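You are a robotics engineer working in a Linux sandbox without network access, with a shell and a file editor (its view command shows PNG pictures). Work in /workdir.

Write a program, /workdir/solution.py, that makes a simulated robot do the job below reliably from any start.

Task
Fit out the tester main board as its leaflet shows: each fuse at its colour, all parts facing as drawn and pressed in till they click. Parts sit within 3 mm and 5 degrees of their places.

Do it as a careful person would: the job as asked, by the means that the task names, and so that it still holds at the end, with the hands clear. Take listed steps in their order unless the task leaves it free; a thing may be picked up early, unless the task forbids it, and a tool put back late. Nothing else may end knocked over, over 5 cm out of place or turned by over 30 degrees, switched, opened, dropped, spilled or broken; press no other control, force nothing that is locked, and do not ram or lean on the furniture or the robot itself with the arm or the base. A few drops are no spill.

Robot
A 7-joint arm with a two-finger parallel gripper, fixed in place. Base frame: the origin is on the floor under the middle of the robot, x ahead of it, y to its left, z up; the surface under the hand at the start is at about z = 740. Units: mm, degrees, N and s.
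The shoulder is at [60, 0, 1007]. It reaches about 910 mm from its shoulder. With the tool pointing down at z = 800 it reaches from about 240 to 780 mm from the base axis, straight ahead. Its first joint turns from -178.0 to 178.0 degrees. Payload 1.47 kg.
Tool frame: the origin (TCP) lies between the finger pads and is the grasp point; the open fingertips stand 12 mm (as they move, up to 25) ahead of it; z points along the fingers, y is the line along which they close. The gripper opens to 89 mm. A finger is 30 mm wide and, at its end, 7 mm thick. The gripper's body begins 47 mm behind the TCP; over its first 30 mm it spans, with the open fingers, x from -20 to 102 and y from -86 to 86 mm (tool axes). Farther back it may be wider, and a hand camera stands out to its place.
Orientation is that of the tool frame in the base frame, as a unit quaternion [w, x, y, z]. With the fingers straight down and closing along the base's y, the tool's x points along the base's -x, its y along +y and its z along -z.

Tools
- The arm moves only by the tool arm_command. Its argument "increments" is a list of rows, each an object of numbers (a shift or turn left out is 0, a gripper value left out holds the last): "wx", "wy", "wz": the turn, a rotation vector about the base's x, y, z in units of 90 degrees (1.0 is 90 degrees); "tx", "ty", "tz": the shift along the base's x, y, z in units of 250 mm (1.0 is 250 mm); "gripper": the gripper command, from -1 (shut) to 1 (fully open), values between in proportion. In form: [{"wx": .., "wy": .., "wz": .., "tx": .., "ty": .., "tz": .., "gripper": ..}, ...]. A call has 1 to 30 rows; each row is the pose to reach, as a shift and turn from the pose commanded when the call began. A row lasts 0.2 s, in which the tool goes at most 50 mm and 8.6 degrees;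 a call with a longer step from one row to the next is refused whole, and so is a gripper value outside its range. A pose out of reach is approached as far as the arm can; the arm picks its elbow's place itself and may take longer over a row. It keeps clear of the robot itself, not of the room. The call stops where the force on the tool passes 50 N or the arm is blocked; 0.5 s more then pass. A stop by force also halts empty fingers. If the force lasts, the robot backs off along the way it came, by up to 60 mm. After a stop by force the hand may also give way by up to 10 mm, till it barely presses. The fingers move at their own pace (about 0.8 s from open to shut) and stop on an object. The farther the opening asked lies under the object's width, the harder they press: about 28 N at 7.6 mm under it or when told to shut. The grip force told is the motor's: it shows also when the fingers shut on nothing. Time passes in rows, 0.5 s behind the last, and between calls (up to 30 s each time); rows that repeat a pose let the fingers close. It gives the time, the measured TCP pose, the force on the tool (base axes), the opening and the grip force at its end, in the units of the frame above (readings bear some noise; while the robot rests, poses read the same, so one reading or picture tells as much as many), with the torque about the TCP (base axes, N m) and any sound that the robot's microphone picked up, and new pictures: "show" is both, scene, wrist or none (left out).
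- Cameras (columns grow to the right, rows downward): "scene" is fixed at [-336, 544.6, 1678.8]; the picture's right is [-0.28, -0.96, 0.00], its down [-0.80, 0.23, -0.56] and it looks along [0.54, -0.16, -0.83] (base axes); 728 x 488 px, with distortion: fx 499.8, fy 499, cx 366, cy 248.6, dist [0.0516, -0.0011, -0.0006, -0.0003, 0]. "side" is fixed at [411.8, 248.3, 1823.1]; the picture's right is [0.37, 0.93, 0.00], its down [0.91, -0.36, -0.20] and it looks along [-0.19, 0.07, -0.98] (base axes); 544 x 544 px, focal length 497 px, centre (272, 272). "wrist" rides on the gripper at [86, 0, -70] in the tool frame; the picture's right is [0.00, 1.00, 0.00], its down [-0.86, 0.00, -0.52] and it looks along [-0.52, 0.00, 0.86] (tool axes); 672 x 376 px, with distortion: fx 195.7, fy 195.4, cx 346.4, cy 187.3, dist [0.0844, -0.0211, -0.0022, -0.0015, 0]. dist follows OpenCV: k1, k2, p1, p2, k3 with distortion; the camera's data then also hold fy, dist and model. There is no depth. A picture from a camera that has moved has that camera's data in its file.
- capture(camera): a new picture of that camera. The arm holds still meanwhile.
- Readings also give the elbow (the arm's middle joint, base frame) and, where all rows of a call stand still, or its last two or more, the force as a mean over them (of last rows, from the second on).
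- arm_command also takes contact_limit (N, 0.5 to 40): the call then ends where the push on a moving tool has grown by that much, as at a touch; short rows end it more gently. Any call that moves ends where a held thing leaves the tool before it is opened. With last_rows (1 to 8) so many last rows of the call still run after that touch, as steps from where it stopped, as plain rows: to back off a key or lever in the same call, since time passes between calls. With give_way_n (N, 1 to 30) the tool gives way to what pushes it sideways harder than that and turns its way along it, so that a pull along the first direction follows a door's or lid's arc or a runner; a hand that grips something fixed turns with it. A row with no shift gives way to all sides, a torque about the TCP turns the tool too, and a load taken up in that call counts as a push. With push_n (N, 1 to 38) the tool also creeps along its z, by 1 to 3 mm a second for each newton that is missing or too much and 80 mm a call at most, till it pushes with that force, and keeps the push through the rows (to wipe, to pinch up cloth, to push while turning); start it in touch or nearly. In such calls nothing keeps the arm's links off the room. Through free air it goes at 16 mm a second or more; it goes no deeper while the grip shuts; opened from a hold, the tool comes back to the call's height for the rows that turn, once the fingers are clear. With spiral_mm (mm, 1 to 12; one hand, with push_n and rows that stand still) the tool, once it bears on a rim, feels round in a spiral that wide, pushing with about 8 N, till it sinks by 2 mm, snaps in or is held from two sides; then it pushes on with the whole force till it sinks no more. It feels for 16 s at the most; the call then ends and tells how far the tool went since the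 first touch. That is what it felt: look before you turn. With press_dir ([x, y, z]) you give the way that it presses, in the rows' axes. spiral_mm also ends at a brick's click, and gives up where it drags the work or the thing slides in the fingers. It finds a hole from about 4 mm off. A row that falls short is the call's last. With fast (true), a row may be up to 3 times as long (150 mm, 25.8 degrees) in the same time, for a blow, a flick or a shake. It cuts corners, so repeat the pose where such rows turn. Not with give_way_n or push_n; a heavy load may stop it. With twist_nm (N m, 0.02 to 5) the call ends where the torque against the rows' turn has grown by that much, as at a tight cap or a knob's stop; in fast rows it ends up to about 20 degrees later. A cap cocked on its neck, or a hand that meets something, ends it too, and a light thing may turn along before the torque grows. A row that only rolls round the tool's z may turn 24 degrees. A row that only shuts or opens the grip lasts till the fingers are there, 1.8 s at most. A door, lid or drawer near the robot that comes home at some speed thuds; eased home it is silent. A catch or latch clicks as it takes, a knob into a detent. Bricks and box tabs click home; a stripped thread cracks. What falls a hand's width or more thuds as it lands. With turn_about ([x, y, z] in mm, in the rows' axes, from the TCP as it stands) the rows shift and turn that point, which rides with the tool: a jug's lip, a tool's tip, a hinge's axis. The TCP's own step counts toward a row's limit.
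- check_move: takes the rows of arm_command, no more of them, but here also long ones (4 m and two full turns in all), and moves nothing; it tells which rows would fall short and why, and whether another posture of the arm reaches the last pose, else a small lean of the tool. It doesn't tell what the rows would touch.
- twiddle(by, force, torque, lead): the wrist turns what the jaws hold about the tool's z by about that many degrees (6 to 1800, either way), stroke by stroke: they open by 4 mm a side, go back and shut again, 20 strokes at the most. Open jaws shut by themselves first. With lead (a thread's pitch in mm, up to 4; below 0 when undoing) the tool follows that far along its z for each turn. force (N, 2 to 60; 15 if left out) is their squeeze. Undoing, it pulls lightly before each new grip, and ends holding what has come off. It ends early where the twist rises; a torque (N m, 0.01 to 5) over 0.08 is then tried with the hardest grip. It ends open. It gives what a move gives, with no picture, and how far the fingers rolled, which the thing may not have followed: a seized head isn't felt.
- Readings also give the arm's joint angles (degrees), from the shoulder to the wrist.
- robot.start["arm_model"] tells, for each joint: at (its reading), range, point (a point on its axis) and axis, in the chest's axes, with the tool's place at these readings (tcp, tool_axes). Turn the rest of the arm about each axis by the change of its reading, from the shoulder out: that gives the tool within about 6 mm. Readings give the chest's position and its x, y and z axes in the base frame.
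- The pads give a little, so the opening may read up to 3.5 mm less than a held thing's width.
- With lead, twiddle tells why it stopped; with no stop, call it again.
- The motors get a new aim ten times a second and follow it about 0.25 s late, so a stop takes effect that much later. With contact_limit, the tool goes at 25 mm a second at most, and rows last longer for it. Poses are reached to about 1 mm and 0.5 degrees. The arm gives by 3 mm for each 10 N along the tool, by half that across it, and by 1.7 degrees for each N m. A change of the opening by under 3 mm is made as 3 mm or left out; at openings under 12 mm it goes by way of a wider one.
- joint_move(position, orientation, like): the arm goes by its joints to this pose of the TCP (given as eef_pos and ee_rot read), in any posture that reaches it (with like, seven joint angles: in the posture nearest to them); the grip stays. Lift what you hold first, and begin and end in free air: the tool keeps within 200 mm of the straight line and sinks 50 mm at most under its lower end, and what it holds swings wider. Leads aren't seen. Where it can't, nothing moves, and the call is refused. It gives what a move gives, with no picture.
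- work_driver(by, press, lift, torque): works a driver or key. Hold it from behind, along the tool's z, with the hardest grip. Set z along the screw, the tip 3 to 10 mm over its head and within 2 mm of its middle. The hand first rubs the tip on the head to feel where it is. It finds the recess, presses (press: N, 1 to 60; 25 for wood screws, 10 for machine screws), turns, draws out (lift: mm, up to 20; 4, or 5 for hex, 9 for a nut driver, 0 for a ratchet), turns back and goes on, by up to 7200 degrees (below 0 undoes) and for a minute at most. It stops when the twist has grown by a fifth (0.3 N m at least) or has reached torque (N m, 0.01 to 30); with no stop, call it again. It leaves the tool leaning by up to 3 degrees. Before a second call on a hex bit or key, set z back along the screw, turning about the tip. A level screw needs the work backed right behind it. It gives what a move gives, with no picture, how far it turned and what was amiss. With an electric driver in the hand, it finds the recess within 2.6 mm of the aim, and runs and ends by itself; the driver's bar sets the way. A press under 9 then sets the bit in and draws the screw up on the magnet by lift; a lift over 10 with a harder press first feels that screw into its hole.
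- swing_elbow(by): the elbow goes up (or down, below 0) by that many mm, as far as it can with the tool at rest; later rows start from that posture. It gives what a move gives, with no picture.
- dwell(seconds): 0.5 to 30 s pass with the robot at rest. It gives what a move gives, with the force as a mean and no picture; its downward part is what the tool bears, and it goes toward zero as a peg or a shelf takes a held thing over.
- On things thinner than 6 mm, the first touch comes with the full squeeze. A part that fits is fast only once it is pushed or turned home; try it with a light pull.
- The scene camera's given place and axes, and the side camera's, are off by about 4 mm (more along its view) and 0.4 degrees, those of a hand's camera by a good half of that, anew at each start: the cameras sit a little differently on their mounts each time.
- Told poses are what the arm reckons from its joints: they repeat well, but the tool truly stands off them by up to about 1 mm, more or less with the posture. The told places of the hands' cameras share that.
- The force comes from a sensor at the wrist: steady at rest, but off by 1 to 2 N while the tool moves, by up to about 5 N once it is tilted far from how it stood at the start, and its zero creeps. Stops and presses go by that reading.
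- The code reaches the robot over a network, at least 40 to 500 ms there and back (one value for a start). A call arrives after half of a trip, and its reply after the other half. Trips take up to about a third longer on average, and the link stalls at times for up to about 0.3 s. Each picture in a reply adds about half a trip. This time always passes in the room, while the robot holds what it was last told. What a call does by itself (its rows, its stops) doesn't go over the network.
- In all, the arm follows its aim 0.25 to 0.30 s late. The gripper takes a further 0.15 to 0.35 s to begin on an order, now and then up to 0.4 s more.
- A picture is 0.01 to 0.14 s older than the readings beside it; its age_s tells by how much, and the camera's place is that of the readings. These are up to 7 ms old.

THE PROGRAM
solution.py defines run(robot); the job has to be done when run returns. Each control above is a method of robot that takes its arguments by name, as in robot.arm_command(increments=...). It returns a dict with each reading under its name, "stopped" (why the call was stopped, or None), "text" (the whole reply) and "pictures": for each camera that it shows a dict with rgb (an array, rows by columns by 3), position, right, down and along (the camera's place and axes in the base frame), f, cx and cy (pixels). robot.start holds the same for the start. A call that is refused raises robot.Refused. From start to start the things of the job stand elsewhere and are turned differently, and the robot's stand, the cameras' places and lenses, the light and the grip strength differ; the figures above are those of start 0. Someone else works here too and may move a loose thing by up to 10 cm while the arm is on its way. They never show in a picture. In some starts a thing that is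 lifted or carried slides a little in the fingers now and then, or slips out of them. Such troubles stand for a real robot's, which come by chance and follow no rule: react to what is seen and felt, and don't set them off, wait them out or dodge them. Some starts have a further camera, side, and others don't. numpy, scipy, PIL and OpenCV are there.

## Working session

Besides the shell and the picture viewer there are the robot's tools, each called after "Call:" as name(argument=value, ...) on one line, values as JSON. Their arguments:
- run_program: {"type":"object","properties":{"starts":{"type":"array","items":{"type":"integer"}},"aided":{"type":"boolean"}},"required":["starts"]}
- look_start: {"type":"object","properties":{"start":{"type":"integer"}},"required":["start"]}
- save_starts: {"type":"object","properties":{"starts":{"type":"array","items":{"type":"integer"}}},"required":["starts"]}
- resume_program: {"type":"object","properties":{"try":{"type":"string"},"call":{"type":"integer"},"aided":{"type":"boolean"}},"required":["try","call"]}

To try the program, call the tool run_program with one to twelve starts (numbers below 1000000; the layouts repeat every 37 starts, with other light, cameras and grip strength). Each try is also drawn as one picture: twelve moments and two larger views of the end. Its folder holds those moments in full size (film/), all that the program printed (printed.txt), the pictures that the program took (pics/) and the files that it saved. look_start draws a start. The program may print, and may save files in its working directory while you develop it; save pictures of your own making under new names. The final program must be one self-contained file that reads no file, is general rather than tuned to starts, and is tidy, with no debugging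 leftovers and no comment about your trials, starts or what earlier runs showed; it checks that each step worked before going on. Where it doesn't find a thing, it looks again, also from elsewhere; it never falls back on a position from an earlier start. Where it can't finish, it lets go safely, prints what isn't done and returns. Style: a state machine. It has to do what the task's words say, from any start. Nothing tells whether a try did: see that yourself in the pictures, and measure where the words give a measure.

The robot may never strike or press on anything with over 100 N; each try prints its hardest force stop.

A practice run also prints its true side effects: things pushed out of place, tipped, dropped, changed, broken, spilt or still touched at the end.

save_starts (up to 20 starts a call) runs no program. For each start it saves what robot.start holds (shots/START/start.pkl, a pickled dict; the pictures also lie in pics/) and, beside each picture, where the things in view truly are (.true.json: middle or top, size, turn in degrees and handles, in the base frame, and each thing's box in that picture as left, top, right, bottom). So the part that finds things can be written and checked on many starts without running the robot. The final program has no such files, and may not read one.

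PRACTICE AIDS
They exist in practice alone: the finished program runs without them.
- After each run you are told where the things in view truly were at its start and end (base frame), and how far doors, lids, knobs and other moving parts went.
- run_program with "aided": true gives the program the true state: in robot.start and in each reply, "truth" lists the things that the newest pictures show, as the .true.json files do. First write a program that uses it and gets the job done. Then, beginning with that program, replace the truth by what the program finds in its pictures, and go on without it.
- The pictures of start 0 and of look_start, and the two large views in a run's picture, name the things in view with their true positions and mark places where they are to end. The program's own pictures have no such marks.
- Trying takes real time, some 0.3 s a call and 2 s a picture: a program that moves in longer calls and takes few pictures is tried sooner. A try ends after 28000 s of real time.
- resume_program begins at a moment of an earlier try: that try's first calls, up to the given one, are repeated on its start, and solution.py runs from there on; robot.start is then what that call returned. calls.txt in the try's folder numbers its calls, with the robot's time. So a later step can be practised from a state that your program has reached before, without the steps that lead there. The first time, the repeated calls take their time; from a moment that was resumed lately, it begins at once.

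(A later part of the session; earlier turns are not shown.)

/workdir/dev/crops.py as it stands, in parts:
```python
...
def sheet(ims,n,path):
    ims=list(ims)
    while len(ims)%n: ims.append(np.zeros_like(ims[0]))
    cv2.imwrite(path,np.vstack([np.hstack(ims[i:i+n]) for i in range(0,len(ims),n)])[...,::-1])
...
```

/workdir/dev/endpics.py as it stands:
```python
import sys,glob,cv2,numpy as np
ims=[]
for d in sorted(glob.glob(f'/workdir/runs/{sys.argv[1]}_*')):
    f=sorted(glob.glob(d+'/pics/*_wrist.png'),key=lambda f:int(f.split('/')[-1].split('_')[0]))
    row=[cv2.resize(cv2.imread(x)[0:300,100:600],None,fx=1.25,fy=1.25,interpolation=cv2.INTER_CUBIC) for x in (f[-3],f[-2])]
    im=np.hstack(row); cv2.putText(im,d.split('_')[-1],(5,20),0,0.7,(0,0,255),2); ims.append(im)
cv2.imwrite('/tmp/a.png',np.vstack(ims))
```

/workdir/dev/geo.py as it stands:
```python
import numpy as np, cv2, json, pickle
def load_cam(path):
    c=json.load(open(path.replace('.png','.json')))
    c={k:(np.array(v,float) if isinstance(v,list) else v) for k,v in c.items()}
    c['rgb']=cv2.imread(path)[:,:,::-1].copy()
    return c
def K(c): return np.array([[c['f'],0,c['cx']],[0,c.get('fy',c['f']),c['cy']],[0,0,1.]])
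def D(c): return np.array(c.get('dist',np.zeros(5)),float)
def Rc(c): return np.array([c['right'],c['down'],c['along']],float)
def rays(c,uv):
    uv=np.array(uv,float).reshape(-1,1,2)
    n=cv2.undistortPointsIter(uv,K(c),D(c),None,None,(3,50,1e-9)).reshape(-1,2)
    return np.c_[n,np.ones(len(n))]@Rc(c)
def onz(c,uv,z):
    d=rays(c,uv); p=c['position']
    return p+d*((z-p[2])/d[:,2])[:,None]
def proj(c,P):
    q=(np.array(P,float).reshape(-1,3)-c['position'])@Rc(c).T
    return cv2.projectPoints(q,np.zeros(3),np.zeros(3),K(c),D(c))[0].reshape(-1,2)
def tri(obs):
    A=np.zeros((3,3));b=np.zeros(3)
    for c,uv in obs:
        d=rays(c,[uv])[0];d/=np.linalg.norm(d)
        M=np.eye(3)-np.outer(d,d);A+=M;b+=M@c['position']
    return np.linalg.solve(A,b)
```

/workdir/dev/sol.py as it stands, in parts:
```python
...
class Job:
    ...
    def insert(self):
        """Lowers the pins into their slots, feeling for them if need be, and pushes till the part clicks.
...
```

Call:
run_program(starts=[161,162,163,164,165])

```text
start 161: the program ran to its end; ended at 1824 s after 1053 calls; force stops 0; side effects: none; picture: runs/060_start161/film.png
truly, at the start (base frame, mm): load module middle [281.0, -87.0, 754.0], turned 93.0 degrees; load module middle [603.0, -199.0, 754.0], turned -114.0 degrees; load module middle [343.0, -103.0, 756.0], turned -130.0 degrees; load module middle [528.0, -300.0, 754.0], turned -132.0 degrees; blue relay middle [430.0, 94.0, 775.0], turned 180.0 degrees; blue relay middle [576.0, 405.0, 751.0], turned -44.0 degrees; blue relay middle [290.0, 137.0, 751.0], turned -130.0 degrees; blue relay middle [318.0, 30.0, 751.0], turned -44.0 degrees; green blade fuse middle [309.0, 310.0, 765.0], turned -167.0 degrees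; red blade fuse middle [469.0, 405.0, 744.0], turned 10.0 degrees; yellow blade fuse middle [419.0, 287.0, 765.0], turned -81.0 degrees; orange blade fuse middle [322.0, 392.0, 744.0], turned 37.0 degrees; green terminal block middle [511.0, -23.0, 761.0], turned 35.0 degrees; green terminal block middle [302.0, -206.0, 747.0], turned -10.0 degrees; green terminal block middle [349.0, -309.0, 747.0], turned 136.0 degrees; green terminal block middle [379.0, -267.0, 747.0], turned -109.0 degrees
truly, at the end (base frame, mm): load module middle [493.0, 179.0, 770.0], turned -90.0 degrees; load module middle [492.0, 122.0, 770.0], turned -90.0 degrees; load module middle [493.0, 9.0, 771.0], turned -90.0 degrees; load module middle [493.0, 66.0, 770.0], turned -90.0 degrees; blue relay middle [455.0, 179.0, 778.0], turned -90.0 degrees; blue relay middle [454.0, 66.0, 778.0], turned -90.0 degrees; blue relay middle [454.0, 122.0, 778.0], turned -90.0 degrees; blue relay middle [454.0, 10.0, 778.0], turned -90.0 degrees; green blade fuse middle [415.0, 178.0, 773.0], turned 90.0 degrees; red blade fuse middle [415.0, 122.0, 773.0], turned 90.0 degrees; yellow blade fuse middle [415.0, 66.0, 773.0], turned -90.0 degrees; orange blade fuse middle [415.0, 10.0, 774.0], turned 90.0 degrees; green terminal block middle [377.0, 122.0, 771.0], turned -90.0 degrees; green terminal block middle [377.0, 178.0, 771.0], turned -90.0 degrees; green terminal block middle [377.0, 66.0, 771.0], turned -90.0 degrees; green terminal block middle [377.0, 10.0, 771.0], turned -90.0 degrees
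insert: the part slipped out of the fingers
carry: the part slipped out of the fingers
All parts are fitted.

start 162: the program ran to its end; ended at 1655 s after 1041 calls; force stops 0; side effects: none; picture: runs/060_start162/film.png
truly, at the start (base frame, mm): load module middle [296.0, -300.0, 754.0], turned 57.0 degrees; load module middle [297.0, -198.0, 754.0], turned -10.0 degrees; load module middle [298.0, -144.0, 754.0], turned 46.0 degrees; load module middle [563.0, -266.0, 754.0], turned -103.0 degrees; blue relay middle [338.0, 124.0, 760.0], turned -86.0 degrees; blue relay middle [549.0, 261.0, 751.0], turned 6.0 degrees; blue relay middle [352.0, -14.0, 765.0], turned -177.0 degrees; blue relay middle [315.0, 370.0, 751.0], turned 117.0 degrees; green blade fuse middle [383.0, 243.0, 765.0], turned -90.0 degrees; red blade fuse middle [420.0, 307.0, 765.0], turned -90.0 degrees; yellow blade fuse middle [497.0, 195.0, 744.0], turned -38.0 degrees; orange blade fuse middle [583.0, 349.0, 744.0], turned 167.0 degrees; green terminal block middle [361.0, -352.0, 747.0], turned -122.0 degrees; green terminal block middle [272.0, -46.0, 747.0], turned 153.0 degrees; green terminal block middle [519.0, -141.0, 747.0], turned 93.0 degrees; green terminal block middle [280.0, -238.0, 747.0], turned 4.0 degrees
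truly, at the end (base frame, mm): load module middle [493.0, -40.0, 771.0], turned -90.0 degrees; load module middle [493.0, 72.0, 770.0], turned -90.0 degrees; load module middle [493.0, 17.0, 770.0], turned -90.0 degrees; load module middle [493.0, 128.0, 770.0], turned -90.0 degrees; blue relay middle [454.0, 16.0, 778.0], turned -90.0 degrees; blue relay middle [454.0, -40.0, 778.0], turned -90.0 degrees; blue relay middle [454.0, 129.0, 778.0], turned -90.0 degrees; blue relay middle [454.0, 72.0, 778.0], turned -90.0 degrees; green blade fuse middle [415.0, 128.0, 774.0], turned -90.0 degrees; red blade fuse middle [415.0, 73.0, 774.0], turned -90.0 degrees; yellow blade fuse middle [415.0, 16.0, 773.0], turned 90.0 degrees; orange blade fuse middle [415.0, -40.0, 774.0], turned 90.0 degrees; green terminal block middle [377.0, 16.0, 771.0], turned -90.0 degrees; green terminal block middle [377.0, 72.0, 771.0], turned -90.0 degrees; green terminal block middle [377.0, -40.0, 771.0], turned -90.0 degrees; green terminal block middle [377.0, 128.0, 771.0], turned -90.0 degrees
All parts are fitted.

start 163: the program ran to its end; ended at 1475 s after 897 calls; force stops 0; side effects: none; picture: runs/060_start163/film.png
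truly, at the start (base frame, mm): load module middle [555.0, 244.0, 754.0], turned -32.0 degrees; load module middle [391.0, 383.0, 768.0], turned -159.0 degrees; load module middle [231.0, 245.0, 754.0], turned 41.0 degrees; load module middle [597.0, 318.0, 754.0], turned 127.0 degrees; blue relay middle [156.0, 744.0, 751.0], turned -53.0 degrees; blue relay middle [74.0, 729.0, 751.0], turned -10.0 degrees; blue relay middle [8.0, 682.0, 751.0], turned -35.0 degrees; blue relay middle [165.0, 555.0, 759.0], turned 34.0 degrees; green blade fuse middle [60.0, 454.0, 744.0], turned -41.0 degrees; red blade fuse middle [-51.0, 609.0, 744.0], turned -25.0 degrees; yellow blade fuse middle [90.0, 575.0, 765.0], turned -45.0 degrees; orange blade fuse middle [-106.0, 585.0, 744.0], turned 104.0 degrees; green terminal block middle [238.0, 518.0, 768.0], turned -143.0 degrees; green terminal block middle [336.0, 120.0, 747.0], turned 41.0 degrees; green terminal block middle [434.0, 128.0, 747.0], turned 150.0 degrees; green terminal block middle [370.0, 92.0, 747.0], turned -22.0 degrees
truly, at the end (base frame, mm): load module middle [301.0, 466.0, 770.0], turned -46.0 degrees; load module middle [222.0, 545.0, 770.0], turned -45.0 degrees; load module middle [341.0, 427.0, 770.0], turned -45.0 degrees; load module middle [262.0, 505.0, 770.0], turned -45.0 degrees; blue relay middle [274.0, 439.0, 778.0], turned -45.0 degrees; blue relay middle [314.0, 399.0, 778.0], turned -45.0 degrees; blue relay middle [195.0, 518.0, 778.0], turned -45.0 degrees; blue relay middle [235.0, 478.0, 778.0], turned -45.0 degrees; green blade fuse middle [167.0, 490.0, 773.0], turned 135.0 degrees; red blade fuse middle [207.0, 451.0, 773.0], turned 135.0 degrees; yellow blade fuse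 middle [247.0, 411.0, 774.0], turned -45.0 degrees; orange blade fuse middle [286.0, 371.0, 773.0], turned 135.0 degrees; green terminal block middle [141.0, 463.0, 771.0], turned -45.0 degrees; green terminal block middle [180.0, 424.0, 771.0], turned -45.0 degrees; green terminal block middle [260.0, 344.0, 771.0], turned -44.0 degrees; green terminal block middle [220.0, 384.0, 771.0], turned -44.0 degrees
pick: the fingers met something on their way to the red fuse
pick: the fingers missed the red fuse
All parts are fitted.

start 164: the program ran to its end; ended at 1747 s after 1126 calls; force stops 0; side effects: none; picture: runs/060_start164/film.png
truly, at the start (base frame, mm): load module middle [298.0, 290.0, 752.0], turned -51.0 degrees; load module middle [684.0, 290.0, 754.0], turned 57.0 degrees; load module middle [376.0, 432.0, 768.0], turned -137.0 degrees; load module middle [411.0, 132.0, 754.0], turned 7.0 degrees; blue relay middle [278.0, 545.0, 751.0], turned -122.0 degrees; blue relay middle [140.0, 703.0, 751.0], turned -178.0 degrees; blue relay middle [279.0, 693.0, 751.0], turned -167.0 degrees; blue relay middle [216.0, 328.0, 751.0], turned 115.0 degrees; green blade fuse middle [170.0, 513.0, 765.0], turned -45.0 degrees; red blade fuse middle [73.0, 580.0, 744.0], turned -137.0 degrees; yellow blade fuse middle [196.0, 540.0, 765.0], turned -45.0 degrees; orange blade fuse middle [106.0, 625.0, 744.0], turned 141.0 degrees; green terminal block middle [538.0, 100.0, 747.0], turned -135.0 degrees; green terminal block middle [620.0, 157.0, 747.0], turned 122.0 degrees; green terminal block middle [665.0, 338.0, 747.0], turned 154.0 degrees; green terminal block middle [485.0, 63.0, 747.0], turned 70.0 degrees
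truly, at the end (base frame, mm): load module middle [447.0, 391.0, 770.0], turned -46.0 degrees; load module middle [368.0, 470.0, 770.0], turned -46.0 degrees; load module middle [329.0, 510.0, 770.0], turned -46.0 degrees; load module middle [407.0, 431.0, 771.0], turned -46.0 degrees; blue relay middle [341.0, 443.0, 778.0], turned -45.0 degrees; blue relay middle [380.0, 403.0, 778.0], turned -45.0 degrees; blue relay middle [421.0, 364.0, 778.0], turned -45.0 degrees; blue relay middle [301.0, 483.0, 778.0], turned -45.0 degrees; green blade fuse middle [274.0, 455.0, 773.0], turned -45.0 degrees; red blade fuse middle [313.0, 415.0, 773.0], turned 135.0 degrees; yellow blade fuse middle [353.0, 376.0, 774.0], turned -45.0 degrees; orange blade fuse middle [392.0, 336.0, 773.0], turned 135.0 degrees; green terminal block middle [286.0, 388.0, 771.0], turned -45.0 degrees; green terminal block middle [326.0, 349.0, 771.0], turned -45.0 degrees; green terminal block middle [366.0, 309.0, 771.0], turned -45.0 degrees; green terminal block middle [247.0, 428.0, 771.0], turned -45.0 degrees
All parts are fitted.

start 165: the program ran to its end; ended at 2025 s after 1210 calls; force stops 0; side effects: none; picture: runs/060_start165/film.png
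truly, at the start (base frame, mm): load module middle [343.0, 118.0, 754.0], turned 159.0 degrees; load module middle [191.0, 264.0, 754.0], turned 15.0 degrees; load module middle [244.0, 214.0, 754.0], turned -74.0 degrees; load module middle [515.0, 397.0, 754.0], turned 155.0 degrees; blue relay middle [-102.0, 644.0, 751.0], turned 150.0 degrees; blue relay middle [-40.0, 484.0, 751.0], turned 145.0 degrees; blue relay middle [21.0, 493.0, 751.0], turned -16.0 degrees; blue relay middle [148.0, 744.0, 751.0], turned -165.0 degrees; green blade fuse middle [65.0, 533.0, 744.0], turned -55.0 degrees; red blade fuse middle [-3.0, 771.0, 744.0], turned 44.0 degrees; yellow blade fuse middle [54.0, 610.0, 765.0], turned -45.0 degrees; orange blade fuse middle [-46.0, 673.0, 744.0], turned -135.0 degrees; green terminal block middle [201.0, 478.0, 768.0], turned 58.0 degrees; green terminal block middle [168.0, 378.0, 749.0], turned 135.0 degrees; green terminal block middle [360.0, 367.0, 747.0], turned -36.0 degrees; green terminal block middle [348.0, 424.0, 761.0], turned -178.0 degrees
truly, at the end (base frame, mm): load module middle [306.0, 462.0, 770.0], turned -46.0 degrees; load module middle [227.0, 541.0, 770.0], turned -45.0 degrees; load module middle [266.0, 502.0, 770.0], turned -45.0 degrees; load module middle [187.0, 581.0, 770.0], turned -45.0 degrees; blue relay middle [239.0, 474.0, 778.0], turned -45.0 degrees; blue relay middle [160.0, 553.0, 778.0], turned -45.0 degrees; blue relay middle [199.0, 514.0, 778.0], turned -45.0 degrees; blue relay middle [278.0, 434.0, 778.0], turned -45.0 degrees; green blade fuse middle [132.0, 526.0, 773.0], turned 135.0 degrees; red blade fuse middle [171.0, 486.0, 774.0], turned 135.0 degrees; yellow blade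 fuse middle [211.0, 446.0, 773.0], turned -45.0 degrees; orange blade fuse middle [251.0, 407.0, 773.0], turned 135.0 degrees; green terminal block middle [105.0, 499.0, 771.0], turned -45.0 degrees; green terminal block middle [185.0, 419.0, 771.0], turned -45.0 degrees; green terminal block middle [224.0, 380.0, 771.0], turned -45.0 degrees; green terminal block middle [145.0, 459.0, 771.0], turned -45.0 degrees
lift: the part slipped out of the fingers
All parts are fitted.
```

```bash
cd /workdir; python3 dev/endpics.py 060; cmp solution.py runs/060_start161/solution.py && cmp solution.py runs/057_start70/solution.py && echo "same file in both batches"; grep -n "^import\|^from\|open(\|pickle\|truth\|_log\|DEV" solution.py; grep -n "#" solution.py | grep -v -- "-----" | cut -c1-160; grep -n -i "trial\|layout\|earlier run" solution.py | cut -c1-160; head -14 solution.py
```

```text
same file in both batches
8:import itertools
9:from functools import cached_property, lru_cache
11:import cv2
12:import numpy as np
13:from numpy.linalg import inv, norm
14:from scipy.spatial import ConvexHull
15:from scipy.spatial.transform import Rotation
83:# How each paint looks when the table is mid grey: mixtures of normal distributions, given as
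84:# weight, then mean and spread of (log brightness, log red/green, log blue/green).
281:POCKETS = (  # in each foam, as (x, y, width, depth)
597:        area *= np.clip(4 * way @ unit(normals).T - 0.6, 0, 1)  # at a grazing angle a face mirrors other things
"""Fits out the tester main board: load modules, relays, fuses, terminal blocks, controller.

Lengths are in mm, angles in degrees, poses are 4 x 4 matrices. Once the board is found, all is
reckoned in the bench frame: origin in the middle of the board's top face, x along its rows,
y toward the leaflet, z up. A part's frame has the same axes when the part is seated; its
origin is in the middle of the face that then rests on the socket.
"""
import itertools
from functools import cached_property, lru_cache

import cv2
import numpy as np
from numpy.linalg import inv, norm
from scipy.spatial import ConvexHull
```

View /tmp/a.png

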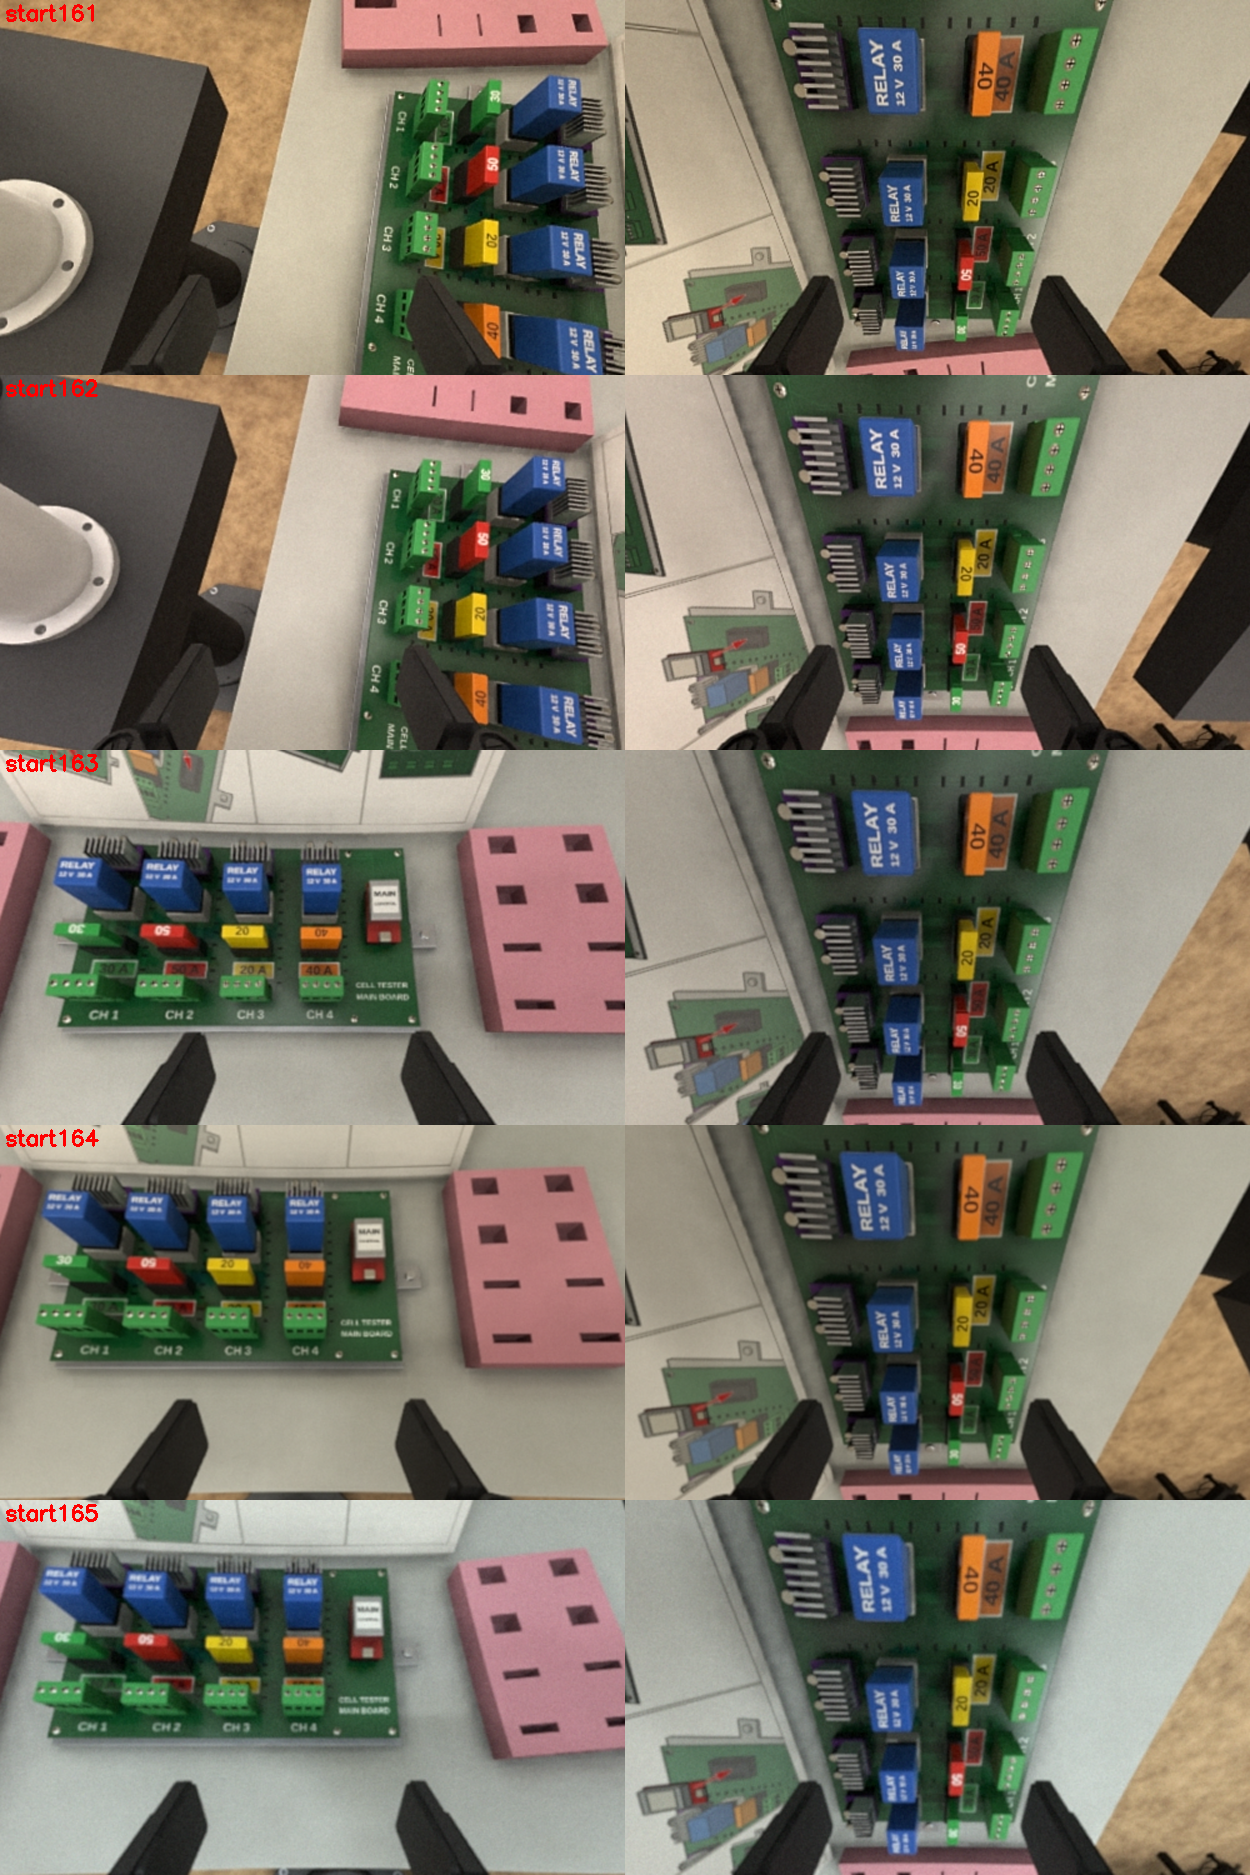

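```bash
cd /workdir && python3 - <<'E'
import sys; sys.path.insert(0,'/workdir/dev')
from PIL import Image
import numpy as np,glob
from crops import sheet
ims=[]
for s in (161,162):
    fs=sorted(glob.glob(f'/workdir/runs/060_start{s}/pics/*_wrist.png'),key=lambda f:int(f.split('/')[-1].split('_')[0]))
    ims+=[np.array(Image.open(fs[i]).convert('RGB')) for i in (-5,-1)]
sheet(ims,2,'/tmp/a.png')
E
```

```text
(no output)
```

View /tmp/a.png

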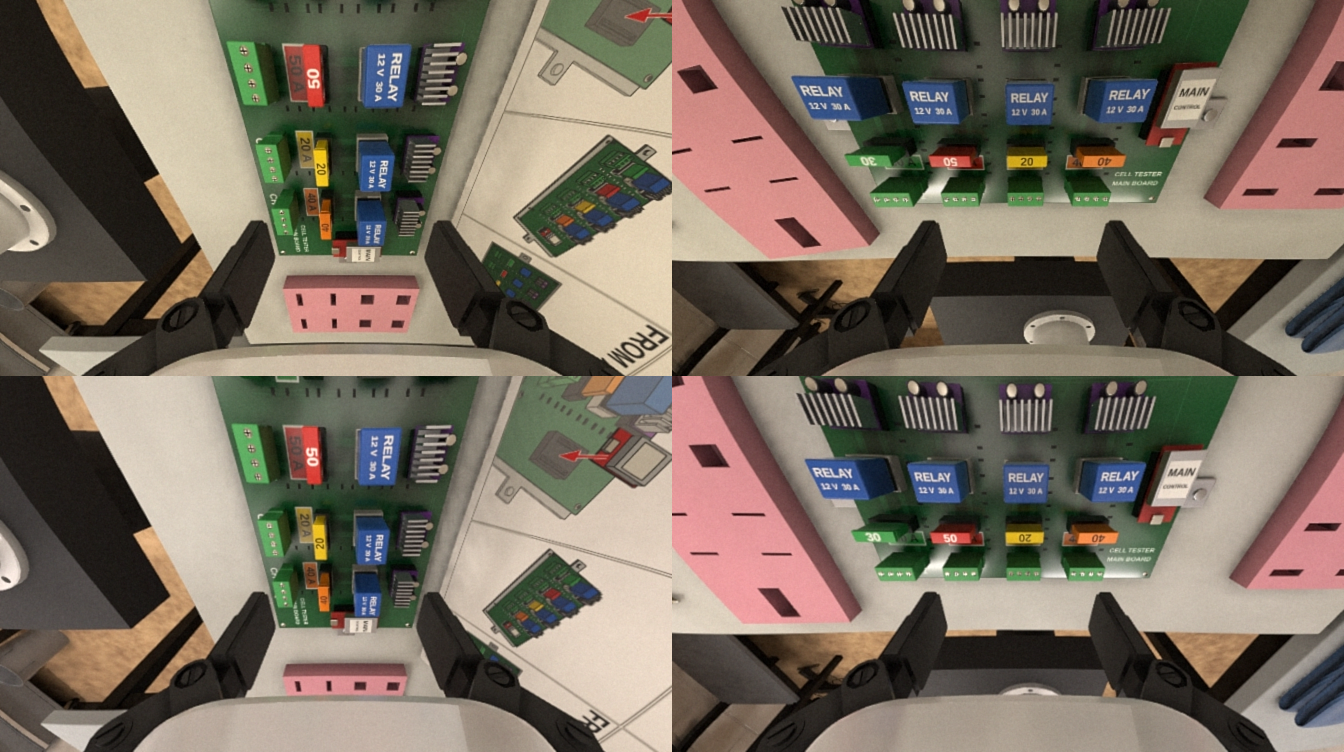

